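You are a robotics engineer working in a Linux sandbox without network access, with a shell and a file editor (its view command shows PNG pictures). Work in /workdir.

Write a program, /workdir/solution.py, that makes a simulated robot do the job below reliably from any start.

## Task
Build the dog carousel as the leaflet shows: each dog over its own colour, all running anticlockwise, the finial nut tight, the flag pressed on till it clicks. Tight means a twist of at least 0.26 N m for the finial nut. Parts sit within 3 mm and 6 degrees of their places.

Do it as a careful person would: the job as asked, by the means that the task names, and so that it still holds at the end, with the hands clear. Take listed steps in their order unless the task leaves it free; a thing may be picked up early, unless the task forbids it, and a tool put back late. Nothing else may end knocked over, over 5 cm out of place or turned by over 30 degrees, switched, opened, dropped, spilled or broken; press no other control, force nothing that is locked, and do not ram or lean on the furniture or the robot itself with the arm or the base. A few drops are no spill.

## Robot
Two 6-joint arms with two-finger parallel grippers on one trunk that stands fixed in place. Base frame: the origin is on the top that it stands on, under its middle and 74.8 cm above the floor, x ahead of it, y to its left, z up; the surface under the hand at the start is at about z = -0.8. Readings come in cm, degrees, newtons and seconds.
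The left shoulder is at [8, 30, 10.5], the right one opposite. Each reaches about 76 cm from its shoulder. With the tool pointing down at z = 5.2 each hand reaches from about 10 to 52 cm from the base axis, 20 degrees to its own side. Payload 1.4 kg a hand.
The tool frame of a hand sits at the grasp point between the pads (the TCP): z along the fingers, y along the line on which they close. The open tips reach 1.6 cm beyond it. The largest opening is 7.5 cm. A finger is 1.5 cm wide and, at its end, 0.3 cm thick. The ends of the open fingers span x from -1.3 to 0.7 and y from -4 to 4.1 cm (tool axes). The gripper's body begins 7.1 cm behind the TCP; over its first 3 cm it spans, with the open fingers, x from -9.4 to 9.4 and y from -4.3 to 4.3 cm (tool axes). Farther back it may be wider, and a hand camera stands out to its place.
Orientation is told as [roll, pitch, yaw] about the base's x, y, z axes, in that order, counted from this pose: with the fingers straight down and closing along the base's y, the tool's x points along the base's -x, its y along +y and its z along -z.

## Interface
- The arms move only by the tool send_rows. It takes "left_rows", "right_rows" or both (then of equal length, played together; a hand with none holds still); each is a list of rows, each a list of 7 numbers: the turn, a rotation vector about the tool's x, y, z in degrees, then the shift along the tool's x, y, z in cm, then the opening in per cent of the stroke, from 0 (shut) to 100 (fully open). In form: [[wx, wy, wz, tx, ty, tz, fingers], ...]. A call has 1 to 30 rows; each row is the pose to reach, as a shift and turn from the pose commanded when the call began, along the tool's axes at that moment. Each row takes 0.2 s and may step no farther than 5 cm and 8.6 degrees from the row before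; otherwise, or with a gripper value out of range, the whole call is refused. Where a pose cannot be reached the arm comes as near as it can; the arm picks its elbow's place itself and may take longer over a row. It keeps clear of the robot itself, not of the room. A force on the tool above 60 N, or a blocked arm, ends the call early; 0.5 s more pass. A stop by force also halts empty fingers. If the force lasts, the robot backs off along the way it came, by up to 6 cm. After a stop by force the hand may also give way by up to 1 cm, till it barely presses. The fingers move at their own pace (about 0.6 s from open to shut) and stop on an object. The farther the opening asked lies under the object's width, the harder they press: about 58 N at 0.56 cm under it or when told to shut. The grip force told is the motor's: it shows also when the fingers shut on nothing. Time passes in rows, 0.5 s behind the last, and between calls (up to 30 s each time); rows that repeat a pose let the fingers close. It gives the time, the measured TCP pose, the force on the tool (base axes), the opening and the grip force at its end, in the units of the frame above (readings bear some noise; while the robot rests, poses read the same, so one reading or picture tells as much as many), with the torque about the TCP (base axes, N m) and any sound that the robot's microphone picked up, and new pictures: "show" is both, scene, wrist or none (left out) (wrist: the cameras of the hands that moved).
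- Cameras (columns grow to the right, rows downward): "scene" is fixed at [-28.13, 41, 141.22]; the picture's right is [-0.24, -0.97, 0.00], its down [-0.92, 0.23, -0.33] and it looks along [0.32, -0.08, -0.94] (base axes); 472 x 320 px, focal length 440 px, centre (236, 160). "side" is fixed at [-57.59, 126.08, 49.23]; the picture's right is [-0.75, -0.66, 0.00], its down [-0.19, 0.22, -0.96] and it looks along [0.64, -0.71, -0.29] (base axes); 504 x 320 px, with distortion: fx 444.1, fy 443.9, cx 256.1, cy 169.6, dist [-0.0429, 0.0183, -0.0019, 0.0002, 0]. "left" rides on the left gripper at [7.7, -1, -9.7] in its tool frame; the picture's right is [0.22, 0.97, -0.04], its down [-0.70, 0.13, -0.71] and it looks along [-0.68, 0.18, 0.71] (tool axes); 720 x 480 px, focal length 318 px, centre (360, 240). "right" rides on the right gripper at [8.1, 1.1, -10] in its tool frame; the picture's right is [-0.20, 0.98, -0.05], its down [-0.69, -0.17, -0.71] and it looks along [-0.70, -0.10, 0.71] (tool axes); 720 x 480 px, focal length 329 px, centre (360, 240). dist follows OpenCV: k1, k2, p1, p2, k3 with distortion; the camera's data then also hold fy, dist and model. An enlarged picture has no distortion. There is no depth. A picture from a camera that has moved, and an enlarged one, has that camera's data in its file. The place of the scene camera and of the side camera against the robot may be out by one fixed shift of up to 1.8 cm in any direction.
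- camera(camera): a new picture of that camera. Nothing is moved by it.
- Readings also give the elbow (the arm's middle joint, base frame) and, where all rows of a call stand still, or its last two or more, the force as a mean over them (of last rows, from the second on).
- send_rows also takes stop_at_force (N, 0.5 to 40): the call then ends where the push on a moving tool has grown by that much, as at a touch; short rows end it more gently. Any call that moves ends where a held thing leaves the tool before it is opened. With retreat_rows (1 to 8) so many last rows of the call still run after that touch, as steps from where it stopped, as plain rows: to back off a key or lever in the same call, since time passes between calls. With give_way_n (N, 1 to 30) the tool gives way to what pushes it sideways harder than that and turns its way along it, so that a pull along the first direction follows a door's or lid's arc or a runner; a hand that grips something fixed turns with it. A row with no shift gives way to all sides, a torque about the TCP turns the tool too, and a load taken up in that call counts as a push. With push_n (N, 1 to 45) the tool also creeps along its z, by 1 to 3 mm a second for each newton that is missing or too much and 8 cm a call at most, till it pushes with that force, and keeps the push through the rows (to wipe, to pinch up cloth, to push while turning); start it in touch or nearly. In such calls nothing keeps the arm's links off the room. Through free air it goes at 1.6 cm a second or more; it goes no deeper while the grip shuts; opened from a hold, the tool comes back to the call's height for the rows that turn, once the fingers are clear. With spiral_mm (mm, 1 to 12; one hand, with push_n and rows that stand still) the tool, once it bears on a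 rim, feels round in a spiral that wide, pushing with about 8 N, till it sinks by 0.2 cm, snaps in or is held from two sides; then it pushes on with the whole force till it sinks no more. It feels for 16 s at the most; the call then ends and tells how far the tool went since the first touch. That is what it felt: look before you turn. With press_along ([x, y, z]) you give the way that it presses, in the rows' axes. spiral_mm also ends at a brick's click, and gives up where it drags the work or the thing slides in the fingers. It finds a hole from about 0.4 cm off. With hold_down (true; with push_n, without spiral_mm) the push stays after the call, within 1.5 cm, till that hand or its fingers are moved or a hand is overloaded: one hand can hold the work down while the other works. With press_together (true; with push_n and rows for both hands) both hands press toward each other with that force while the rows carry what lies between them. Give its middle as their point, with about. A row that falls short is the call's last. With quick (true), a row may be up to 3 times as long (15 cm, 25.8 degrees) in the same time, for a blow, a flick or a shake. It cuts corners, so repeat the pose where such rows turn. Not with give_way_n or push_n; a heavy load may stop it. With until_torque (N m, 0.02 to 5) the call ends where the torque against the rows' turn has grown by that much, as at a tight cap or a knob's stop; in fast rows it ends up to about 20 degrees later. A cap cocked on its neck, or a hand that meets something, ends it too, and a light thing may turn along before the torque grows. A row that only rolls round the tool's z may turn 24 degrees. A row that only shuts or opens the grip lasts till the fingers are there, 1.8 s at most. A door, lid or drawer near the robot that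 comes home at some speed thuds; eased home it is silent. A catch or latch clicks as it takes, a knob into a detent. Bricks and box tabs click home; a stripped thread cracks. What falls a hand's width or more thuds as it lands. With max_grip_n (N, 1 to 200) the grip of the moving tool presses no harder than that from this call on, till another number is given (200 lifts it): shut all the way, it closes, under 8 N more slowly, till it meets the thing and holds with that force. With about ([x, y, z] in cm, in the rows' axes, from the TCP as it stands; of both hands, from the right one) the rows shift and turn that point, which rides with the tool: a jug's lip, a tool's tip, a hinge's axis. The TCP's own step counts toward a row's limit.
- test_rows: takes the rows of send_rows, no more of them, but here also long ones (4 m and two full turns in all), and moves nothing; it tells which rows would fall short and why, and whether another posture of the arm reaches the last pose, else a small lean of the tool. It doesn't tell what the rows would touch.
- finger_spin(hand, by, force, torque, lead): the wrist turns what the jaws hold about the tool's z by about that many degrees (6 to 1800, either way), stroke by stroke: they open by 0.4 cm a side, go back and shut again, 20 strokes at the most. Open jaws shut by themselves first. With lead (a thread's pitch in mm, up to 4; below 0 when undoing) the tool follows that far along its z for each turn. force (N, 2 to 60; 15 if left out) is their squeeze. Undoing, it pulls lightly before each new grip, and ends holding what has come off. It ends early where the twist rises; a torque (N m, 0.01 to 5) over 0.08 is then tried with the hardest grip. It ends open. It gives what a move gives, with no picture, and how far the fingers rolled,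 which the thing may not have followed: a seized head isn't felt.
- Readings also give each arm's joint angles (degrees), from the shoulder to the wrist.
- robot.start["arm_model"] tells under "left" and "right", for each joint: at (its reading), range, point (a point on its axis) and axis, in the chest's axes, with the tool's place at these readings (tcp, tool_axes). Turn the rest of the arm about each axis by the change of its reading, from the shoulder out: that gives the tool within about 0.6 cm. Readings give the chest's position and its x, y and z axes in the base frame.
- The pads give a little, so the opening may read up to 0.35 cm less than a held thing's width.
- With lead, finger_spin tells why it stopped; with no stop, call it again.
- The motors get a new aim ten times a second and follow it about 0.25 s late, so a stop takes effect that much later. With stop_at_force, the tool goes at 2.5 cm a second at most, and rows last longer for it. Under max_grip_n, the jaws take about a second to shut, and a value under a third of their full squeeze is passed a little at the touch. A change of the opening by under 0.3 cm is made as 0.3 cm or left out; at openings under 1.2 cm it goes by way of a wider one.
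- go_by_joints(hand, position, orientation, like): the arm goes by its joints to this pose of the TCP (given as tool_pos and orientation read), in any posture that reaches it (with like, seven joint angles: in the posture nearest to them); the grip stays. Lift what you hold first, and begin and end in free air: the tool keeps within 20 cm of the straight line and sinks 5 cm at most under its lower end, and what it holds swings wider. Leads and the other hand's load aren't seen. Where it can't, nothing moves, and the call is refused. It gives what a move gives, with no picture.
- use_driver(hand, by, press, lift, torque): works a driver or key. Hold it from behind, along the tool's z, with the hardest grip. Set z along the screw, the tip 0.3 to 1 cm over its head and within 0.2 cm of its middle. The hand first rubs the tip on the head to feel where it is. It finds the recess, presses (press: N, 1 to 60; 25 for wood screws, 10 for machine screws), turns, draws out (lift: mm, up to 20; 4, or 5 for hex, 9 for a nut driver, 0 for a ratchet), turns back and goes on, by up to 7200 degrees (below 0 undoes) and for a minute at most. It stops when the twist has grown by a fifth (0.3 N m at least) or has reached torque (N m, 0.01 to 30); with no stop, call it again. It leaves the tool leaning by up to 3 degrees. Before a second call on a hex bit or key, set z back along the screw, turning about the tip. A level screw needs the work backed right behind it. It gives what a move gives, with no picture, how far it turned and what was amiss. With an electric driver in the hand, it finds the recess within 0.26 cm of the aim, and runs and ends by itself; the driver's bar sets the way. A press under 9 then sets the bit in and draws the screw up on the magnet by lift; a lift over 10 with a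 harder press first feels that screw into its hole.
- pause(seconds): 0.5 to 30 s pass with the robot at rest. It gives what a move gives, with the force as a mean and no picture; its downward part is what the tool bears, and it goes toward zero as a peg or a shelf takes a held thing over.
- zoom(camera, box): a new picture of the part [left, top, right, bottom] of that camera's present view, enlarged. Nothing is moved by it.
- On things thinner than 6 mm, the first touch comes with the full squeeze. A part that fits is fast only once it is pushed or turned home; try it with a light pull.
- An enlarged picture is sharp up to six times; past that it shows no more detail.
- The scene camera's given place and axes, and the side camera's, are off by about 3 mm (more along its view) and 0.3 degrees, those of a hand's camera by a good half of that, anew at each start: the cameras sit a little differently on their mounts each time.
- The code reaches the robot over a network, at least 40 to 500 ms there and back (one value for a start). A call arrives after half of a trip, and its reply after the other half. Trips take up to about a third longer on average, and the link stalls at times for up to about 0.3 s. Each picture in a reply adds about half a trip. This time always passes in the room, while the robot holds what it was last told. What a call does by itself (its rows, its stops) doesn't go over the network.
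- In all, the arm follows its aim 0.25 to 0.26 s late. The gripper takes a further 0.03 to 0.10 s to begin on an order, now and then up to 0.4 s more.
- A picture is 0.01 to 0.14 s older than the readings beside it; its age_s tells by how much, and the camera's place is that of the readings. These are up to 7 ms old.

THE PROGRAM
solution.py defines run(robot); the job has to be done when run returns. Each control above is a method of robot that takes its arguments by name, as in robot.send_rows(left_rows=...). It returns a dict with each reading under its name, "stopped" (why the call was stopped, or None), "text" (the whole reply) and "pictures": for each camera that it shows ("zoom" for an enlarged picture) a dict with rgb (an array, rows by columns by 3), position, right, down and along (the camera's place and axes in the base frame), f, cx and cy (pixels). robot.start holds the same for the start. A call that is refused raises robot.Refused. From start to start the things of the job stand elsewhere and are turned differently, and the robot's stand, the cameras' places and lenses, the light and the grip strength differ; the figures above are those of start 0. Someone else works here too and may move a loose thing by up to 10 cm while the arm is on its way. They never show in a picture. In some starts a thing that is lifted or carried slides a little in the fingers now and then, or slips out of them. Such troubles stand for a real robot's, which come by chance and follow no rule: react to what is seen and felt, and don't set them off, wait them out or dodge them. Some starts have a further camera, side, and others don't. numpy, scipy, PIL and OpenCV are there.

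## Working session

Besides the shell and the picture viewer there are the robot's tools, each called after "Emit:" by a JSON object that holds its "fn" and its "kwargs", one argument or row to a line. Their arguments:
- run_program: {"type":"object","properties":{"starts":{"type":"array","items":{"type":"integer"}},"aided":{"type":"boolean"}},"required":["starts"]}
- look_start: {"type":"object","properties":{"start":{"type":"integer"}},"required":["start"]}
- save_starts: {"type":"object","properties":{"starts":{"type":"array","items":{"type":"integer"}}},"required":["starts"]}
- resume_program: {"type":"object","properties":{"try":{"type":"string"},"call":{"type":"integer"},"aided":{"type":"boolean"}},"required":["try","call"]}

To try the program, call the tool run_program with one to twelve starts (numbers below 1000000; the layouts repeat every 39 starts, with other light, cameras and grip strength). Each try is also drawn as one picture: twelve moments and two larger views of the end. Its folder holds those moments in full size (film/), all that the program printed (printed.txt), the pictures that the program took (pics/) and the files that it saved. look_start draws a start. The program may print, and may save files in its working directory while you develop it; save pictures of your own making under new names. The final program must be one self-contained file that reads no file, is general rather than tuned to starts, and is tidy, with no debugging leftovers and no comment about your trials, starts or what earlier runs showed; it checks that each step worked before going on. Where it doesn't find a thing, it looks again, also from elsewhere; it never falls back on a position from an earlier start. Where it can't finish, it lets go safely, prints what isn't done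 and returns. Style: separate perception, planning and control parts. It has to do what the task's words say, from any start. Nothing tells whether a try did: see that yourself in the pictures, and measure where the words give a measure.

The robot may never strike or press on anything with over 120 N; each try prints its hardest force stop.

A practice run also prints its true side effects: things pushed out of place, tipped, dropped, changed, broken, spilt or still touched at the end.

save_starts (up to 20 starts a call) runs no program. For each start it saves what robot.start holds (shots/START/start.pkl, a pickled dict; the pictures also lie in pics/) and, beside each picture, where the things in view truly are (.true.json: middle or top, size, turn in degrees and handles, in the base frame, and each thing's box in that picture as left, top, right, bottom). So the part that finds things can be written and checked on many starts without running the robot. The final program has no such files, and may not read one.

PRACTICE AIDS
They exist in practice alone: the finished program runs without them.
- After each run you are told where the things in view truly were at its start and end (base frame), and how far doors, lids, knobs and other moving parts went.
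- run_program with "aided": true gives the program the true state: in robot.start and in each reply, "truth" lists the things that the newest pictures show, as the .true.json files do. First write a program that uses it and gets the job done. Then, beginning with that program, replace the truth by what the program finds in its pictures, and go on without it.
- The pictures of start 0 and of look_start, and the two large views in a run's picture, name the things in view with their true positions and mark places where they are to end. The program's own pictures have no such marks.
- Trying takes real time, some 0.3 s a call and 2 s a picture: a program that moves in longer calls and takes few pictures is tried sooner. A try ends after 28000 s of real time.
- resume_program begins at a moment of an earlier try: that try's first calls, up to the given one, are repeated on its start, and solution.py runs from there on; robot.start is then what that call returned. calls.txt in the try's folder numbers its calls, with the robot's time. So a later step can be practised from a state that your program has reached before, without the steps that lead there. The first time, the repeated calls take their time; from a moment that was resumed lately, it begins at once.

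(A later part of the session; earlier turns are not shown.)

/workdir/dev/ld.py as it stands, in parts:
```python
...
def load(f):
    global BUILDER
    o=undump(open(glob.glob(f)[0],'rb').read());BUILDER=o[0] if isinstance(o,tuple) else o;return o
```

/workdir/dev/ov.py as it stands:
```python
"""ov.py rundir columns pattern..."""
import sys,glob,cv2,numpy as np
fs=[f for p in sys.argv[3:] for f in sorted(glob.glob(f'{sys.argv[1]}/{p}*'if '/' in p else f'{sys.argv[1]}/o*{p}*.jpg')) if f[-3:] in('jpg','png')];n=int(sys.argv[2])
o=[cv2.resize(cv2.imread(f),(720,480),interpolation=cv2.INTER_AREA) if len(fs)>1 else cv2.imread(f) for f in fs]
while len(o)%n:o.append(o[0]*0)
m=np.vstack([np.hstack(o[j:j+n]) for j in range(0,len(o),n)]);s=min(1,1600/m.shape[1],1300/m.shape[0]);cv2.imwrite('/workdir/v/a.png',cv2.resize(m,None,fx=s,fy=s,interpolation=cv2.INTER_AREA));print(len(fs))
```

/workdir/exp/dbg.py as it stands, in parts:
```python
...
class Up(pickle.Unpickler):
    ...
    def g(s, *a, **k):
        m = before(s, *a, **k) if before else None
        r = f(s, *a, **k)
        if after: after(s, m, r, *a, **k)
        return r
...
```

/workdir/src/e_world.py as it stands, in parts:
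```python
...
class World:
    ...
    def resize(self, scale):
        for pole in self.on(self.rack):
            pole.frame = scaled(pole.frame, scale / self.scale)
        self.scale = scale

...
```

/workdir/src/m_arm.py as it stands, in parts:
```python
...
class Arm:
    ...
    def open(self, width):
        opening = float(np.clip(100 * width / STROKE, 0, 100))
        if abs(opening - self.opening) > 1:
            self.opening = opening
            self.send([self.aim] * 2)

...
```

```bash
cd /workdir && cat dev/tr.py; cat > /tmp/a.py <<'E'
import pickle,numpy as np
L=pickle.load(open('runs/022_start9/calls.pkl','rb'))
last=None
for n,name,kw,r in L:
    t=r.get('truth')
    if not t or n>2060:continue
    d={x['name']:x for x in t} if isinstance(t,list) else t
    k=[x for x in d if 'nut' in x]
    if k and (last is None or n>last+3):
        last=n
        print(n,*[f"{x.split()[-1]} {d[x].get('middle')} {d[x].get('turn',d[x].get('turned'))}" for x in d if 'nut' in x or 'deck' in x or 'roof' in x or 'ceil' in x])
print(t[0] if isinstance(t,list) else '')
E
python3 /tmp/a.py | cut -c1-200; sed -n '/^\[1699/,/^\[1741/p' runs/022_start9/log.txt | cut -c1-110 | awk 'NR%3==1'
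```

```text
"""truth changes over a run"""
import pickle,sys,numpy as np
last={}
for n,name,kw,r in pickle.load(open(sys.argv[1]+'/calls.pkl','rb')):
    for t in r.get('truth') or []:
        k=t['name']
        if 'pole' in k or (len(sys.argv)>2 and not any(w in k for w in sys.argv[2:])):continue
        v=np.array([*t['centre'],t['yaw']/10,t['foot_top_z'][0]])
        if k not in last or np.abs(v-last[k]).max()>.14: print(n,k,t['centre'],t['yaw'],t['foot_top_z']);last[k]=v
{'name': 'carousel deck', 'centre': [33.2, 29.5, 8.1], 'size': [13.9, 13.9, 17.9], 'yaw': 76.0, 'tilt': 0, 'foot_top_z': [-0.9, 17.0]}
[1699 2542s c116]   shut 2.51 45.3
[1702 2559s c116]   press 22 F[ 1.4 -1.1 19.5] T[ 0.23 -0.12  0.21] err[ 1.47 -0.32  0.01 -0.5 ] 
[1705 2571s c116]   press 22 F[ 1.2 -1.8 20.5] T[0.22 0.02 0.39] err[ 2.11 -0.35  0.06 -0.51] 
[1708 2582s c116]   press 22 F[ 2.3 -0.2 19.9] T[ 0.11 -0.01  0.3 ] err[ 1.95 -0.27 -0.01 -0.41] 
[1711 2592s c116]   press 22 F[ 1.1 -1.8 19.4] T[ 0.18 -0.01  0.3 ] err[ 2.29 -0.21  0.08 -0.48] 
[1714 2603s c116]   press 22 F[ 2.2 -1.2 18.6] T[0.15 0.   0.34] err[ 2.22 -0.15  0.1  -0.49] 
[1717 2614s c116]   press 22 F[ 0.1 -3.5 16. ] T[ 0.3  -0.13  0.47] err[ 1.73 -0.12  0.12 -0.59] 
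[1720 2626s c116]   press 22 F[ 0.2 -1.6 18.6] T[ 0.28 -0.13  0.33] err[ 1.93 -0.13  0.11 -0.62] 
[1723 2638s c116]   press 22 F[ 1.1 -2.3 18.5] T[ 0.22 -0.04  0.41] err[ 2.13 -0.15  0.11 -0.64] 
[1726 2649s c116]   press 22 F[ 1.2 -1.  16.4] T[ 0.16 -0.2   0.39] err[ 2.29 -0.13  0.06 -0.65] 
[1729 2659s c116]   press 22 F[-0.2 -1.1 16. ] T[ 0.12 -0.24  0.35] err[ 2.59 -0.07  0.03 -0.75] 
[1732 2669s c116]   press 22 F[ 0.4 -1.2 15.1] T[ 0.19 -0.19  0.42] err[ 2.28 -0.08  0.02 -0.71] 
[1735 2680s c116]   press 22 F[ 1.7 -4.  15.6] T[ 0.23 -0.22  0.49] err[ 2.57 -0.13  0.07 -0.74] 
[1738 2691s c116]   press 22 F[ 0.4 -3.  14.1] T[ 0.21 -0.18  0.43] err[ 2.35 -0.12  0.07 -0.79] 
[1744 2713s c118]   _refit deck 0.56 n1735 g1 p2 d[ 0.    0.   -1.11 -0.13 -0.04  0.  ] hand[-0.06  0.22  0.28
[1748 2735s c119]   press 22 F[ 0.5  0.2 18.6] T[ 0.02 -0.08 -0.04] err[ 0.11 -0.25  0.01 -0.37] 
[1751 2746s c119]   press 22 F[ 1.8 -1.7 20.7] T[ 0.28 -0.05  0.5 ] err[ 2.65 -0.34  0.13 -0.42] 
[1754 2758s c119]   press 22 F[ 2.2 -1.2 19.2] T[ 0.15 -0.06  0.39] err[ 2.72 -0.29  0.11 -0.41] 
[1757 2769s c119]   press 22 F[ 2.6 -1.7 20.1] T[ 0.1  -0.08  0.32] err[ 2.09 -0.28  0.13 -0.5 ] 
[1760 2780s c119]   press 22 F[-0.5 -0.9 17.2] T[ 0.11 -0.07  0.37] err[ 2.13 -0.13  0.13 -0.54] 
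[1763 2791s c119]   press 22 F[ 2.7 -2.1 18.9] T[0.06 0.   0.44] err[ 2.4  -0.12  0.17 -0.53] 
[1766 2801s c119]   press 22 F[-0.6 -1.5 17.2] T[ 0.21 -0.2   0.34] err[ 2.14 -0.1   0.1  -0.62] 
[1769 2812s c119]   press 22 F[ 0.  -2.1 15.7] T[ 0.14 -0.22  0.46] err[ 2.48 -0.11  0.04 -0.67] 
[1772 2822s c119]   press 22 F[ 0.4 -1.4 16. ] T[ 0.11 -0.16  0.35] err[ 2.3  -0.12  0.05 -0.65] 
[1775 2835s c119]   press 22 F[ 0.2 -0.4 15.9] T[ 0.06 -0.05  0.35] err[ 2.37 -0.09  0.08 -0.71] 
[1778 2845s c119]   press 22 F[ 3.5 -1.1 17.8] T[ 0.1  -0.05  0.37] err[ 2.3  -0.11  0.06 -0.69] 
[1781 2855s c119]   press 22 F[ 0.6 -1.5 15.7] T[ 0.1  -0.23  0.4 ] err[ 2.73 -0.11  0.06 -0.73] 
[1784 2866s c119]   press 22 F[ 1.5 -2.3 17.3] T[ 0.11 -0.26  0.5 ] err[ 2.48 -0.11  0.08 -0.76] 
[1787 2876s c120]   press 22 F[ 0.  -1.3 15.5] T[-0.03 -0.21  0.41] err[ 2.73 -0.08  0.05 -0.78] 
[1792 2892s c122]   inspect nut 0.83 n103 g1 p2 d[-0.02 -0.    0.   -0.   -0.   -0.  ] seat[59.73  0.14]
[1796 2911s c122]   press 22 F[ 1.5 -2.  20.3] T[ 0.34 -0.02  0.21] err[ 0.98 -0.31  0.09 -0.48] 
[1799 2921s c122]   press 22 F[ 1.3 -1.6 20.9] T[ 0.22 -0.02  0.46] err[ 2.47 -0.25  0.08 -0.43] 
[1802 2931s c122]   press 22 F[-0.1 -1.8 17.8] T[ 0.2  -0.02  0.41] err[ 2.45 -0.21  0.1  -0.35] 
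[1805 2941s c122]   press 22 F[ 2.  -1.4 19.6] T[ 0.1  -0.03  0.34] err[ 2.3  -0.25  0.07 -0.47] 
[1808 2951s c122]   press 22 F[ 1.2 -1.6 18.7] T[ 0.1  -0.02  0.4 ] err[ 2.07 -0.18  0.06 -0.51] 
[1811 2961s c122]   press 22 F[ 1.7 -1.2 19. ] T[ 0.17 -0.02  0.3 ] err[ 2.23 -0.13  0.02 -0.49] 
[1814 2970s c122]   press 22 F[-0.3 -1.6 15.3] T[ 0.12 -0.25  0.37] err[ 2.11 -0.12  0.1  -0.52] 
[1817 2981s c122]   press 22 F[ 0.9 -1.8 17.5] T[ 0.12 -0.03  0.45] err[ 2.4  -0.13  0.11 -0.55] 
[1820 2991s c122]   press 22 F[ 2.  -1.4 17.1] T[ 0.05 -0.04  0.36] err[ 2.34 -0.14  0.09 -0.59] 
[1823 3001s c122]   press 22 F[ 1.7 -0.2 15.4] T[ 0.05 -0.14  0.33] err[ 2.2  -0.14  0.04 -0.66] 
[1826 3010s c122]   press 22 F[ 2.5 -2.5 16.6] T[ 0.09 -0.18  0.38] err[ 2.43 -0.14  0.07 -0.69] 
[1829 3018s c122]   press 22 F[ 1.5 -2.4 14.4] T[ 0.18 -0.24  0.45] err[ 2.15 -0.16  0.09 -0.72] 
[1832 3027s c122]   press 22 F[ 0.8 -2.  16. ] T[ 0.   -0.21  0.44] err[ 2.71 -0.17  0.08 -0.75] 
[1835 3041s c122]   press 0 F[-1.5 -0.9 -0.3] T[ 0.13 -0.02  0.05] err[ 0.2   0.23 -0.07  0.26] 
[1843 3055s c125]   shut 2.51 44.9
[1846 3070s c125]   press 22 F[ 2.2 -2.7 20.7] T[ 0.19 -0.1   0.46] err[ 1.74 -0.4   0.05 -0.42] 
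[1849 3079s c125]   press 22 F[ 2.4 -3.5 19. ] T[ 0.27 -0.03  0.38] err[ 2.41 -0.37  0.05 -0.46] 
[1852 3087s c125]   press 22 F[ 1.  -2.6 18.8] T[ 0.17 -0.09  0.42] err[ 2.02 -0.31  0.08 -0.48] 
[1855 3096s c125]   press 22 F[-0.1 -1.4 17.1] T[ 0.2  -0.04  0.26] err[ 2.03 -0.32  0.02 -0.53] 
[1858 3105s c125]   press 22 F[ 1.7 -1.8 17.6] T[ 0.15 -0.04  0.26] err[ 1.74 -0.32  0.06 -0.54] 
[1861 3114s c125]   press 22 F[ 1.1 -2.4 17.2] T[ 0.13 -0.04  0.29] err[ 2.08 -0.35  0.08 -0.59] 
[1864 3123s c125]   press 22 F[-1.  -1.6 16. ] T[ 0.16 -0.23  0.35] err[ 1.91 -0.33  0.08 -0.64] 
[1867 3132s c125]   press 22 F[ 1.8 -2.4 16.6] T[ 0.2  -0.06  0.4 ] err[ 2.44 -0.35  0.1  -0.69] 
[1870 3140s c125]   press 22 F[-1.5 -0.8 13.2] T[ 0.17 -0.32  0.43] err[ 2.17 -0.32  0.06 -0.88] 
[1873 3148s c125]   press 22 F[-0.7 -1.7 14.4] T[ 0.14 -0.29  0.31] err[ 2.19 -0.36  0.11 -0.8 ] 
[1876 3157s c125]   press 22 F[-0.9 -1.  14.5] T[ 0.16 -0.26  0.35] err[ 1.89 -0.38  0.12 -0.85] 
[1879 3165s c125]   press 22 F[-0.5 -1.  14.7] T[ 0.05 -0.29  0.38] err[ 2.34 -0.39  0.12 -0.9 ] 
[1882 3174s c125]   press 22 F[-0.2 -2.4 14.2] T[ 0.22 -0.24  0.35] err[ 2.16 -0.39  0.17 -0.89] 
[1888 3192s c127]   _refit deck 0.57 n1706 g1 p2 d[ 0.    0.   -0.5  -0.05  0.    0.  ] hand[-0.05  0.21  0.26
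[1890 3196s c128] == ADVANCE nut deck
[1895 3206s c130]   _refit deck 0.54 n1500 g1 p2 d[ 0.    0.   -1.56  0.06 -0.04  0.  ] hand[-0.05  0.02  0.29
[1900 3213s c133]   inspect nut 0.85 n114 g1 p2 d[-0.01  0.06 -0.    0.    0.    0.01] seat[59.73  0.1 ]
[1906 3230s c133]   > send_rows stopped in row 3 (left hand): the torque grew by the amount asked; the command
[1911 3239s c134]   watcher (array([ 63.,   9., 109.,  21.,  85., -87.]), array([  1.61, -29.34,   1.27]))
[1917 3249s c138]   _refit deck 0.59 n1697 g1 p2 d[ 0.    0.   -0.6  -0.03 -0.    0.  ] hand[-0.08  0.11  0.24
[1922 3266s c139]   press 22 F[ 1.3 -0.1 20.7] T[ 0.14 -0.12 -0.05] err[ 0.11 -0.36  0.05 -0.45] 
[1925 3274s c139]   press 22 F[ 0.9 -1.7 19.7] T[ 0.2  -0.07  0.39] err[ 2.08 -0.24  0.12 -0.39] 
[1928 3283s c139]   press 22 F[ 1.9 -1.7 20.3] T[ 0.19 -0.03  0.4 ] err[ 2.55 -0.29  0.11 -0.44] 
[1931 3291s c139]   press 22 F[ 2.4 -0.8 21.5] T[ 0.07 -0.04  0.37] err[ 2.39 -0.26  0.09 -0.51] 
[1934 3300s c139]   press 22 F[ 1.9 -2.2 19.7] T[ 0.08 -0.07  0.39] err[ 2.39 -0.22  0.06 -0.52] 
[1937 3309s c139]   press 22 F[ 2.2 -1.1 19.4] T[ 0.17 -0.07  0.33] err[ 1.7  -0.18  0.13 -0.55] 
[1940 3317s c139]   press 22 F[ 2.2 -0.9 19.3] T[ 0.15 -0.08  0.35] err[ 2.39 -0.15  0.12 -0.55] 
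[1943 3326s c139]   press 22 F[ 0.5 -2.7 17.1] T[ 0.14 -0.19  0.34] err[ 2.05 -0.11  0.11 -0.6 ] 
[1946 3334s c139]   press 22 F[ 1.1 -1.6 16.3] T[ 0.05 -0.25  0.3 ] err[ 1.89 -0.11  0.08 -0.6 ] 
[1949 3342s c139]   press 22 F[-0.3 -1.4 15.2] T[ 0.12 -0.31  0.34] err[ 1.88 -0.07  0.08 -0.74] 
[1952 3350s c139]   press 22 F[-0.1 -1.5 15.3] T[ 0.15 -0.27  0.37] err[ 2.17 -0.08  0.09 -0.74] 
[1955 3359s c139]   press 22 F[ 0.3 -2.3 15.2] T[ 0.22 -0.22  0.39] err[ 2.15 -0.08  0.06 -0.71] 
[1958 3368s c139]   press 22 F[-2.1 -2.3 14.5] T[ 0.15 -0.2   0.43] err[ 2.07 -0.04  0.08 -0.74] 
[1961 3377s c139]   press 22 F[ 0.7 -2.2 15.3] T[ 0.18 -0.22  0.41] err[ 2.65 -0.02  0.06 -0.75] 
[1966 3392s c142]   inspect nut 0.83 n101 g1 p2 d[-0.04 -0.04 -0.    0.   -0.    0.01] seat[59.73  0.14]
[1971 3410s c142]   press 22 F[ 1.6 -1.8 20.6] T[ 0.21 -0.06  0.2 ] err[ 0.98 -0.32  0.06 -0.39] 
[1974 3420s c142]   press 22 F[ 2.6 -1.6 18.6] T[ 0.22 -0.01  0.39] err[ 2.17 -0.2   0.05 -0.38] 
[1977 3429s c142]   press 22 F[ 1.4 -1.8 19.7] T[ 0.09 -0.07  0.37] err[ 2.58 -0.17  0.08 -0.4 ] 
[1980 3438s c142]   press 22 F[ 0.9 -2.8 18.4] T[ 0.1  -0.05  0.34] err[ 2.05 -0.14  0.12 -0.45] 
[1983 3449s c142]   press 22 F[ 1.3 -0.5 20. ] T[ 0.   -0.07  0.38] err[ 2.46 -0.12  0.03 -0.5 ] 
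[1986 3458s c142]   press 22 F[-0.4 -2.1 16.7] T[ 0.16 -0.14  0.29] err[ 1.9  -0.06  0.09 -0.53] 
[1989 3470s c142]   press 22 F[ 0.6 -1.  19. ] T[ 0.16 -0.17  0.36] err[ 2.09 -0.08  0.07 -0.52] 
[1992 3480s c142]   press 22 F[ 1.2 -1.6 14.9] T[ 0.16 -0.13  0.38] err[ 1.99 -0.05  0.06 -0.66] 
[1995 3490s c142]   press 22 F[ 1.6 -1.4 17.4] T[ 0.11 -0.14  0.33] err[ 1.65 -0.1   0.06 -0.62] 
[1998 3499s c142]   press 22 F[ 0.1 -1.9 14.5] T[ 0.16 -0.06  0.35] err[ 1.77 -0.08  0.05 -0.76] 
[2001 3508s c142]   press 22 F[-0.6 -1.5 14.1] T[ 0.07 -0.24  0.47] err[ 2.14 -0.07  0.02 -0.87] 
[2004 3516s c142]   press 22 F[-1.1 -3.4 14.2] T[ 0.19 -0.27  0.39] err[ 2.35 -0.08  0.1  -0.75] 
[2007 3525s c142]   press 22 F[-0.2 -1.6 15.4] T[ 0.1  -0.22  0.39] err[ 2.21 -0.07  0.07 -0.74] 
[2010 3539s c142]   press 0 F[-4.4 -1.   0.3] T[-0.01 -0.2   0.05] err[ 0.17  0.27 -0.04  0.32] 
[2019 3555s c145]   shut 2.48 44.6
[2022 3569s c145]   press 22 F[ 1.2 -0.2 19.6] T[ 0.05 -0.02  0.34] err[ 2.02 -0.36  0.18 -0.39] 
[2025 3578s c145]   press 22 F[ 1.8 -1.5 20.1] T[ 0.11 -0.1   0.41] err[ 2.58 -0.24  0.17 -0.43] 
[2028 3588s c145]   press 22 F[ 1.6 -0.7 18.9] T[ 0.06 -0.09  0.41] err[ 2.26 -0.26  0.17 -0.55] 
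[2031 3597s c145]   press 22 F[ 1.5  0.3 19.9] T[ 0.   -0.13  0.23] err[ 1.86 -0.29  0.12 -0.58] 
[2034 3607s c145]   press 22 F[ 2.  -1.8 18.8] T[ 0.05 -0.06  0.39] err[ 2.47 -0.19  0.11 -0.52] 
[2037 3616s c145]   press 22 F[ 1.6 -0.3 17.2] T[ 0.05 -0.13  0.37] err[ 2.44 -0.2   0.16 -0.57] 
[2040 3625s c145]   press 22 F[ 0.  -0.8 15.7] T[-0.09 -0.13  0.41] err[ 2.61 -0.18  0.15 -0.69] 
[2043 3636s c145]   press 22 F[ 0.4 -1.4 16.6] T[ 0.02 -0.07  0.39] err[ 2.66 -0.17  0.16 -0.67] 
[2046 3648s c146]   press 22 F[ 0.4 -0.7 15.2] T[-0.05 -0.16  0.49] err[ 2.56 -0.11  0.18 -0.84] 
[2049 3659s c146]   press 22 F[ 0.4 -1.3 14. ] T[ 0.01 -0.26  0.5 ] err[ 2.72 -0.12  0.08 -0.73] 
[2052 3667s c146]   press 22 F[ 0.8 -0.5 14.8] T[ 0.02 -0.2   0.4 ] err[ 2.68 -0.11  0.12 -0.78] 
[2055 3675s c146]   press 22 F[-0.7 -1.2 14.8] T[-0.05 -0.2   0.49] err[ 3.13 -0.09  0.14 -0.84] 
[2058 3690s c149] plan flag [47.25 27.31  1.17]y8t90.0 left w1.5 lean10 q[  4.  35.  83.  59.  78. -73.] drop0
[2070 3703s c151]   shut 1.4 34.8
[2086 3728s c152]   watcher (array([ 19.,  40.,  61.,  82., 100., -13.]), array([-8.32,  0.93, 18.19]))
[2089 3731s c153]   _refit flag 0.71 n438 g5 p2 d[ 0.   -0.    0.01 -0.11 -0.02  0.  ] hand[ 0.04  0.01 -0.1 ]
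[2096 3742s c158]   _refit flag 0.65 n88 g1 p1 d[ 0.   -0.    0.47  0.13  0.04  0.  ] hand[-0.03 -0.01  0.2 ]
[2113 3757s c158] == ADVANCE flag 
[2120 3763s c159]   _refit flag 0.81 n475 g1 p2 d[ 0.    0.    0.06 -0.43  0.13  0.  ] hand[0.07 0.05 0.2 ]
[2124 3774s c164]   _refit flag 0.93 n71 g1 p1 d[-0.    0.    0.47  0.07  0.05  0.  ] hand[-0.02 -0.01  0.15]
[2147 3793s c165]   lower 5 calls, short -0.11 F[-1.8  0.8  0.5]
[2155 3800s c165]   watcher (array([ 41.,  17., 100.,  63., 102., -74.]), array([-0.08,  3.07, 18.32]))
[2156 3806s c171] plan flag [34.42 15.87  1.17]y70t90.0 left w1.5 lean4 q[ 23.  21. 106.  49.  88.   7.] drop0
[2170 3819s c172]   shut 1.4 34.0
[2187 3836s c172]   watcher (array([ 47., -16., 124.,  56.,  96.,  -7.]), array([-20.71,   5.6 ,  16.33]))
[2191 3840s c174]   _refit flag 0.73 n436 g5 p2 d[-0.   -0.    0.   -0.01  0.03  0.  ] hand[-0.01  0.1   0.19]
[2199 3852s c179]   _refit flag 0.91 n89 g1 p1 d[ 0.   -0.   -0.09  0.09 -0.01  0.  ] hand[-0.02  0.    0.24]
[2219 3865s c179] == ADVANCE flag 
[2226 3870s c180]   _refit flag 0.56 n455 g1 p2 d[ 0.   -0.   -0.82 -0.17 -0.    0.  ] hand[0.   0.06 0.2 ]
[2230 3880s c185]   _refit flag 0.76 n71 g1 p1 d[ 0.   -0.    0.26 -0.02  0.07  0.  ] hand[ 0.01 -0.02 -0.02]
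[2247 3893s c186]   lower 5 calls, short -0.05 F[ 3.  -1.3  1.8]
[2255 3899s c186]   watcher (array([ 40.,  17., 100.,  63., 102., -74.]), array([-1.45,  3.7 , 18.33]))
[2256 3904s c191] plan flag [35.97 15.61  1.17]y68t90.0 left w1.5 lean10 q[ 22.  18. 109.  43.  88.   5.] drop
[2269 3916s c192]   shut 1.4 33.4
[2283 3929s c193]   watcher (array([ 45., -16., 123.,  56.,  96.,  -7.]), array([-22.01,   5.63,  16.42]))
[2287 3933s c194]   _refit flag 0.67 n429 g5 p2 d[ 0.   -0.   -0.01  0.04  0.01  0.  ] hand[-0.02  0.11  0.21]
[2294 3945s c199]   _refit flag 0.67 n88 g1 p1 d[ 0.    0.    0.08  0.05 -0.04  0.  ] hand[-0.01  0.01  0.18]
[2313 3962s c199] == ADVANCE flag 
[2320 3968s c200]   _refit flag 0.72 n441 g1 p2 d[-0.   -0.   -0.58  0.07  0.08  0.  ] hand[-0.02  0.08  0.22]
[2324 3979s c206]   _refit flag 0.77 n74 g1 p1 d[-0.    0.    0.15 -0.04  0.02  0.  ] hand[ 0.01 -0.01 -0.03]
[2343 3995s c207]   lower 4 calls, short -0.03 F[-1.7  0.9  0.6]
[2351 4003s c207]   watcher (array([ 42.,  17.,  99.,  63., 103., -74.]), array([ 1.25,  2.48, 18.34]))
[2352 4009s c212] plan flag [32.85 15.93  1.17]y68t90.0 left w1.5 lean4 q[ 24.  18. 110.  48.  88.   7.] drop0
[2367 4023s c214]   shut 1.4 33.3
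[2386 4040s c214]   watcher (array([ 50., -16., 124.,  56.,  96.,  -6.]), array([-19.81,   6.49,  16.42]))
[2390 4045s c216]   _refit flag 0.73 n447 g5 p2 d[-0.   -0.   -0.01  0.06 -0.01  0.  ] hand[-0.02  0.11  0.16]
[2398 4059s c221]   _refit flag 0.94 n88 g1 p1 d[-0.   -0.   -0.15  0.   -0.13  0.  ] hand[-0.    0.03  0.2 ]
[2414 4073s c221] == ADVANCE flag 
[2420 4077s c222]   _refit flag 0.77 n404 g1 p2 d[-0.   -0.    0.22 -0.09  0.07  0.  ] hand[ 0.03 -0.02  0.19]
[2424 4088s c228]   _refit flag 0.94 n71 g1 p1 d[-0.   -0.    0.18  0.03 -0.01  0.  ] hand[-0.01  0.    0.17]
[2443 4102s c229]   lower 5 calls, short -0.08 F[ 2.7 -2.2  0.1]
[2446 4106s c229] !! TROUBLE the left arm was stopped: out of reach
```

```bash
cd /workdir && cat > /tmp/a.py <<'E'
import pickle,numpy as np
L=pickle.load(open('runs/022_start9/calls.pkl','rb'))
last=None
for n,name,kw,r in L:
    t=r.get('truth')
    if not t:continue
    s=' '.join(f"{x['name'].split()[-1]} {x['centre'][2] if 'deck' not in x['name'] else x['centre'][:2]} {x['yaw']:.0f} t{x['tilt']}" for x in t if any(w in x['name'] for w in('nut','deck','roof','ceil')))
    if s!=last and n<2130:print(n,s)
    last=s
E
python3 /tmp/a.py | cut -c1-160
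```

```text
990 deck [33.9, 29.5] 77 t0 ceiling 11.3 -96 t0 roof 13.6 -49 t0
1033 deck [34.0, 29.4] 77 t0 ceiling 11.4 -96 t0 roof 13.6 -49 t0
1034 deck [33.9, 29.4] 77 t0 ceiling 11.4 -95 t0 roof 13.7 -49 t0
1036 deck [34.0, 29.4] 77 t0 ceiling 11.4 -95 t0 roof 13.6 -49 t0
1037 deck [34.0, 29.4] 77 t0 ceiling 11.3 -95 t0 roof 13.6 -49 t0
1085 deck [34.0, 29.4] 77 t0 ceiling 11.4 -95 t0 roof 13.6 -49 t0
1086 deck [33.9, 29.4] 77 t0 ceiling 11.3 -95 t0 roof 13.6 -49 t0
1115 deck [34.0, 29.4] 77 t0 ceiling 11.4 -95 t0 roof 13.6 -49 t0
1116 deck [34.0, 29.4] 77 t0 ceiling 11.3 -95 t0 roof 13.6 -49 t0
1117 deck [33.9, 29.4] 77 t0 ceiling 11.3 -95 t0 roof 13.6 -49 t0
1138 deck [34.0, 29.4] 77 t0 ceiling 11.4 -95 t0 roof 13.6 -49 t0
1139 deck [33.9, 29.4] 77 t0 ceiling 11.3 -95 t0 roof 13.6 -49 t0
1158 deck [34.0, 29.5] 78 t0 ceiling 11.4 -94 t0 roof 13.7 -48 t0
1159 deck [34.0, 29.5] 78 t0 ceiling 11.3 -94 t0 roof 13.6 -48 t0
1175 deck [34.0, 29.5] 78 t0 ceiling 11.4 -94 t0 roof 13.7 -48 t0
1176 deck [34.0, 29.5] 78 t0 ceiling 11.3 -94 t0 roof 13.6 -48 t0
1270 deck [34.0, 29.4] 78 t0 ceiling 11.4 -94 t0 roof 13.7 -48 t0
1271 deck [34.0, 29.5] 78 t0 ceiling 11.3 -94 t0 roof 13.6 -48 t0
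1294 deck [34.0, 29.4] 78 t0 ceiling 11.3 -94 t0 roof 13.6 -48 t0
1295 deck [34.0, 29.5] 78 t0 ceiling 11.3 -94 t0 roof 13.6 -48 t0
1296 deck [34.0, 29.4] 78 t0 ceiling 11.3 -94 t0 roof 13.6 -48 t0
1359 deck [33.9, 29.4] 78 t0 ceiling 11.3 -94 t0 roof 13.6 -48 t0
1361 deck [34.0, 29.4] 78 t0 ceiling 11.3 -94 t0 roof 13.6 -48 t0
1383 deck [33.9, 29.5] 78 t0 ceiling 11.4 -94 t0 roof 13.6 -48 t0
1385 deck [33.9, 29.4] 78 t0 ceiling 11.3 -95 t0 roof 13.6 -48 t0
1401 deck [33.9, 29.4] 78 t0 ceiling 11.4 -95 t0 roof 13.7 -48 t0
1402 deck [33.9, 29.4] 78 t0 ceiling 11.4 -95 t0 roof 13.6 -48 t0
1403 deck [33.9, 29.4] 78 t0 ceiling 11.3 -95 t0 roof 13.6 -48 t0
1413 deck [33.9, 29.4] 78 t0 ceiling 11.4 -95 t0 roof 13.6 -48 t0
1414 deck [33.9, 29.4] 78 t0 ceiling 11.3 -94 t0 roof 13.6 -48 t0
1426 deck [33.9, 29.4] 78 t0 ceiling 11.3 -95 t0 roof 13.6 -48 t0
1436 deck [33.9, 29.4] 78 t0 ceiling 11.4 -94 t0 roof 13.6 -48 t0
1438 deck [33.9, 29.4] 78 t0 ceiling 11.3 -95 t0 roof 13.6 -49 t0
1448 deck [33.9, 29.4] 78 t0 ceiling 11.4 -95 t0 roof 13.6 -49 t0
1449 deck [33.9, 29.3] 78 t0 ceiling 11.3 -95 t0 roof 13.6 -49 t0
1450 deck [33.9, 29.4] 78 t0 ceiling 11.3 -95 t0 roof 13.6 -49 t0
1459 deck [33.8, 29.3] 78 t0 ceiling 11.3 -95 t0 roof 13.6 -49 t0
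1460 deck [33.9, 29.5] 79 t0 ceiling 11.3 -94 t0 roof 13.6 -48 t0
1461 deck [34.0, 29.5] 79 t0 ceiling 11.3 -94 t0 roof 13.6 -48 t0
1477 deck [34.0, 29.4] 79 t0 ceiling 11.3 -94 t0 roof 13.6 -48 t0
1478 deck [33.9, 29.5] 79 t0 ceiling 11.3 -93 t0 roof 13.6 -48 t0
1491 deck [33.9, 29.4] 79 t0 ceiling 11.3 -93 t0 roof 13.6 -48 t0
1497 deck [33.9, 29.4] 79 t0 ceiling 11.3 -94 t0 roof 13.6 -48 t0
1574 deck [33.8, 29.4] 79 t0 ceiling 11.3 -94 t0 roof 13.6 -48 t0
1582 deck [33.8, 29.4] 79 t0 ceiling 11.3 -94 t0 roof 13.6 -49 t0
1649 deck [33.7, 29.4] 79 t0 ceiling 11.3 -94 t0 roof 13.6 -49 t0
1652 deck [33.7, 29.4] 79 t0 ceiling 11.3 -95 t0 roof 13.6 -49 t0
1683 deck [33.7, 29.4] 79 t0 ceiling 11.3 -94 t0 roof 13.6 -49 t0
1715 deck [33.7, 29.4] 79 t0 ceiling 11.3 -95 t0 roof 13.6 -49 t0
1728 deck [33.6, 29.4] 79 t0 ceiling 11.3 -95 t0 roof 13.6 -49 t0
1739 deck [33.6, 29.4] 79 t0 ceiling 11.3 -95 t0 roof 13.6 -50 t0
1748 deck [33.6, 29.4] 79 t0 ceiling 11.3 -95 t0 roof 13.6 -49 t0
1756 deck [33.6, 29.4] 79 t0 ceiling 11.3 -95 t0 roof 13.6 -50 t0
1761 deck [33.6, 29.4] 78 t0 ceiling 11.3 -95 t0 roof 13.6 -50 t0
1775 deck [33.5, 29.4] 78 t0 ceiling 11.3 -95 t0 roof 13.6 -50 t0
1785 deck [33.5, 29.4] 78 t0 ceiling 11.3 -96 t0 roof 13.6 -50 t0
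1844 deck [33.4, 29.4] 78 t0 ceiling 11.3 -96 t0 roof 13.6 -50 t0
1857 deck [33.4, 29.4] 77 t0 ceiling 11.3 -96 t0 roof 13.6 -51 t0
1863 deck [33.4, 29.5] 77 t0 ceiling 11.3 -96 t0 roof 13.6 -51 t0
1905 deck [33.4, 29.4] 77 t0 ceiling 11.3 -96 t0 roof 13.6 -51 t0
1906 deck [33.4, 29.5] 77 t0 ceiling 11.3 -96 t0 roof 13.6 -51 t0
1941 deck [33.4, 29.5] 77 t0 ceiling 11.3 -97 t0 roof 13.6 -51 t0
1969 deck [33.3, 29.5] 77 t0 ceiling 11.3 -97 t0 roof 13.6 -51 t0
2008 deck [33.3, 29.5] 76 t0 ceiling 11.3 -97 t0 roof 13.6 -51 t0
2019 deck [33.3, 29.5] 76 t0 ceiling 11.4 -97 t0 roof 13.6 -51 t0
2020 deck [33.2, 29.5] 77 t0 ceiling 11.3 -97 t0 roof 13.6 -51 t0
2028 deck [33.2, 29.5] 76 t0 ceiling 11.3 -97 t0 roof 13.6 -51 t0
2034 deck [33.2, 29.5] 76 t0 ceiling 11.3 -97 t0 roof 13.6 -52 t0
2054 deck [33.2, 29.5] 76 t0 ceiling 11.3 -98 t0 roof 13.6 -52 t0
```

```bash
cd /workdir && cat > /tmp/a.py <<'E'
import re,numpy as np
np.set_printoptions(precision=2,suppress=True,linewidth=200)
cur=[];out=[]
for l in open('runs/022_start9/log.txt'):
    m=re.match(r'\[(\d+).*press (\d+) F\[(.*)\] T\[(.*)\] err\[(.*?)\]',l)
    if not m:continue
    n,f=int(m[1]),int(m[2]);F,T,e=[np.array(m[k].split(),float) for k in(3,4,5)]
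    if f==22:cur.append((n,F[2],T[2],e[0],e[3]))
    elif cur:
        c=np.array(cur);g=[x.mean(0) for x in np.array_split(c[3:],4)];g=np.array(g)
        print(int(c[0,0]),'Fz',g[:,1].round(),'T',g[:,2],'lag',g[:,3],'z',g[:,4]);cur=[]
E
python3 /tmp/a.py; sed -n '/^\[1376/,/^\[1462/p' runs/022_start9/log.txt | grep "press 9\|shut" | cut -c1-110; python3 dev/ov.py runs/022_start9 3 'o1058_ins_nut*' 'o1376_ins_nut*' 'o1455_ins_nut*' 
```

```text
1176 Fz [20. 18. 17. 16.] T [0.11 0.12 0.11 0.11] lag [0.17 0.19 0.23 0.21] z [-0.39 -0.47 -0.51 -0.58]
1223 Fz [20. 20. 18. 17.] T [0.12 0.11 0.12 0.12] lag [0.4  0.52 0.44 0.55] z [-0.4  -0.47 -0.45 -0.51]
1271 Fz [20. 19. 18. 16.] T [0.13 0.12 0.11 0.1 ] lag [0.64 0.6  0.53 0.6 ] z [-0.36 -0.4  -0.4  -0.52]
1321 Fz [20. 19. 18. 16.] T [0.14 0.12 0.09 0.09] lag [0.53 0.63 0.52 0.64] z [-0.34 -0.38 -0.37 -0.5 ]
1478 Fz [20. 19. 18. 17.] T [0.14 0.13 0.13 0.12] lag [0.39 0.49 0.62 0.56] z [-0.46 -0.51 -0.47 -0.53]
1526 Fz [20. 20. 18. 17.] T [0.13 0.15 0.14 0.13] lag [0.54 0.62 0.31 0.37] z [-0.43 -0.52 -0.55 -0.56]
1574 Fz [20. 19. 17. 16.] T [0.15 0.15 0.13 0.14] lag [0.74 0.62 0.81 0.53] z [-0.45 -0.45 -0.48 -0.55]
1622 Fz [19. 17. 16. 15.] T [0.18 0.36 0.32 0.37] lag [0.79 1.92 1.83 2.19] z [-0.41 -0.52 -0.64 -0.77]
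1700 Fz [20. 18. 17. 15.] T [0.34 0.37 0.41 0.42] lag [2.02 1.99 2.24 2.39] z [-0.5  -0.56 -0.68 -0.76]
1748 Fz [19. 17. 16. 16.] T [0.39 0.36 0.38 0.42] lag [2.32 2.23 2.39 2.71] z [-0.47 -0.57 -0.68 -0.75]
1795 Fz [19. 17. 16. 15.] T [0.39 0.34 0.37 0.43] lag [2.37 2.11 2.27 2.4 ] z [-0.41 -0.52 -0.63 -0.74]
1844 Fz [18. 17. 15. 14.] T [0.36 0.32 0.37 0.37] lag [2.08 1.83 2.2  2.22] z [-0.51 -0.6  -0.77 -0.87]
1922 Fz [20. 18. 16. 15.] T [0.39 0.36 0.34 0.42] lag [2.3  2.05 1.99 2.29] z [-0.46 -0.54 -0.67 -0.73]
1970 Fz [19. 19. 16. 15.] T [0.38 0.35 0.36 0.41] lag [2.28 2.04 1.85 2.27] z [-0.42 -0.52 -0.69 -0.76]
2020 Fz [19. 18. 16. 15.] T [0.36 0.37 0.4  0.44] lag [2.16 2.41 2.63 2.72] z [-0.51 -0.58 -0.73 -0.8 ]
[1383 1329s c65]   shut 2.48 44.8
[1384 1333s c65]   press 9 F[0.2 0.7 5.9] T[ 0.15 -0.01 -0.03] err[-0.11 -0.05 -0.07 -0.09] 
[1385 1356s c65]   press 9 F[-3.2 -0.9  6.2] T[ 0.03 -0.13  0.08] err[ 0.15 -0.16 -0.13 -0.15] 
[1392 1374s c68]   shut 2.48 45.0
[1393 1378s c68]   press 9 F[ 0.4 -0.5  7.4] T[ 0.01 -0.25  0.05] err[ 0.14 -0.04  0.01 -0.06] 
[1394 1406s c68]   press 9 F[-2.6 -2.9  5.2] T[ 0.05 -0.24  0.05] err[-0.03 -0.02 -0.05 -0.13] 
[1401 1424s c71]   shut 2.48 44.8
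[1402 1428s c71]   press 9 F[-2.3  0.1  5.2] T[-0.06 -0.34  0.06] err[ 0.34 -0.06  0.04 -0.08] 
[1403 1459s c71]   press 9 F[-3.3 -2.   4.5] T[ 0.11 -0.25  0.09] err[ 0.16 -0.02  0.11 -0.13] 
[1413 1479s c74]   shut 2.48 44.8
[1414 1483s c74]   press 9 F[-1.7  0.   6.8] T[-0.02 -0.28 -0.03] err[ 0.09 -0.07 -0.09 -0.13] 
[1415 1515s c74]   press 9 F[-2.3 -1.7  4.7] T[ 0.09 -0.19  0.07] err[ 0.33 -0.07  0.08 -0.18] 
[1424 1536s c77]   shut 2.45 44.9
[1425 1541s c77]   press 9 F[-1.4  1.3  5.5] T[-0.02 -0.22 -0.04] err[ 0.09 -0.04 -0.05 -0.12] 
[1426 1587s c77]   press 9 F[-5.  -2.2  4.5] T[ 0.14 -0.26  0.09] err[ 0.11 -0.03  0.07 -0.15] 
[1436 1609s c80]   shut 2.51 45.1
[1437 1614s c80]   press 9 F[-0.6  1.4  4.7] T[-0.08 -0.27 -0.06] err[-0.01 -0.08 -0.1  -0.12] 
[1438 1655s c80]   press 9 F[-2.2 -1.1  6. ] T[-0.06 -0.15  0.07] err[ 0.75 -0.06  0.11 -0.16] 
[1448 1678s c83]   shut 2.48 45.1
[1449 1683s c83]   press 9 F[ 1.2 -1.  10.5] T[-0.04 -0.18  0.06] err[ 0.38 -0.12 -0.09 -0.13] 
[1450 1721s c83]   press 9 F[ 0.6 -0.6  7.6] T[ 0.02 -0.15  0.24] err[ 1.18 -0.04  0.15 -0.17] 
[1458 1740s c85]   shut 2.48 44.7
[1459 1745s c85]   press 9 F[0.4 0.9 8. ] T[-0.15 -0.16 -0.03] err[ 0.03 -0.09 -0.11 -0.09] 
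[1460 1750s c85]   press 9 F[-2.8  0.6  0.8] T[ 0.04  0.06 -0.01] err[109.82  -0.14  -1.04   0.01] stopped in Traceback (most recent call last):
  File "/workdir/dev/ov.py", line 6, in <module>
    m=np.vstack([np.hstack(o[j:j+n]) for j in range(0,len(o),n)]);s=min(1,1600/m.shape[1],1300/m.shape[0]);cv2.imwrite('/workdir/v/a.png',cv2.resize(m,None,fx=s,fy=s,interpolation=cv2.INTER_AREA));print(len(fs))
    return _nx.concatenate(arrs, 0, dtype=dtype, casting=casting)
           ~~~~~~~~~~~~~~~^^^^^^^^^^^^^^^^^^^^^^^^^^^^^^^^^^^^^^^
ValueError: need at least one array to concatenate
```

View /workdir/v/a.png

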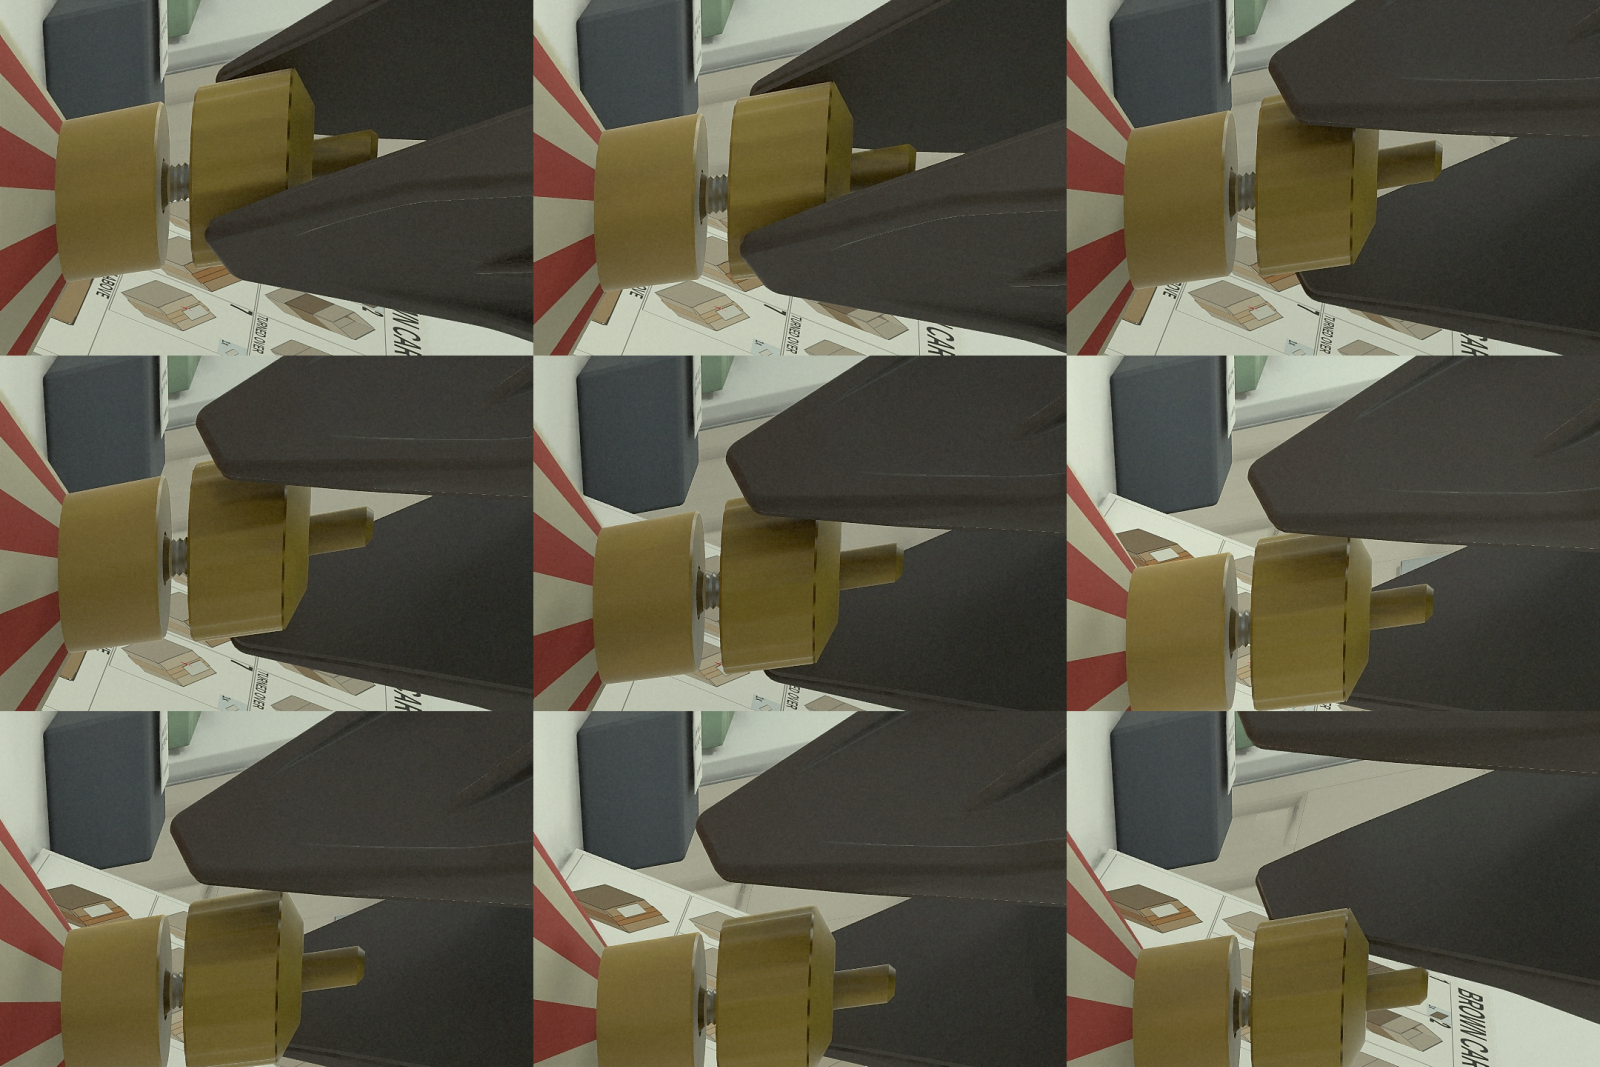

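```bash
cd /workdir && cat dev/ov.py; cat > /tmp/a.py <<'E'
import cv2,glob,numpy as np,re
o=[]
for n in (1058,1133,1154,1169,1376,1408,1431,1455,1473,1618,1666,2014):
    f=glob.glob(f'runs/022_start9/o{n:04d}_ins_nut_1.jpg')[0];im=cv2.imread(f)
    hsv=cv2.cvtColor(im,cv2.COLOR_BGR2HSV)
    o.append(cv2.resize(im,(480,320)))
cv2.imwrite('v/a.png',np.vstack([np.hstack(o[i:i+3]) for i in range(0,12,3)]))
E
python3 /tmp/a.py
```

```text
"""ov.py rundir columns pattern..."""
import sys,glob,cv2,numpy as np
fs=[f for p in sys.argv[3:] for f in sorted(glob.glob(f'{sys.argv[1]}/{p}*'if '/' in p else f'{sys.argv[1]}/o*{p}*.jpg')) if f[-3:] in('jpg','png')];n=int(sys.argv[2])
o=[cv2.resize(cv2.imread(f),(720,480),interpolation=cv2.INTER_AREA) if len(fs)>1 else cv2.imread(f) for f in fs]
while len(o)%n:o.append(o[0]*0)
m=np.vstack([np.hstack(o[j:j+n]) for j in range(0,len(o),n)]);s=min(1,1600/m.shape[1],1300/m.shape[0]);cv2.imwrite('/workdir/v/a.png',cv2.resize(m,None,fx=s,fy=s,interpolation=cv2.INTER_AREA));print(len(fs))
```

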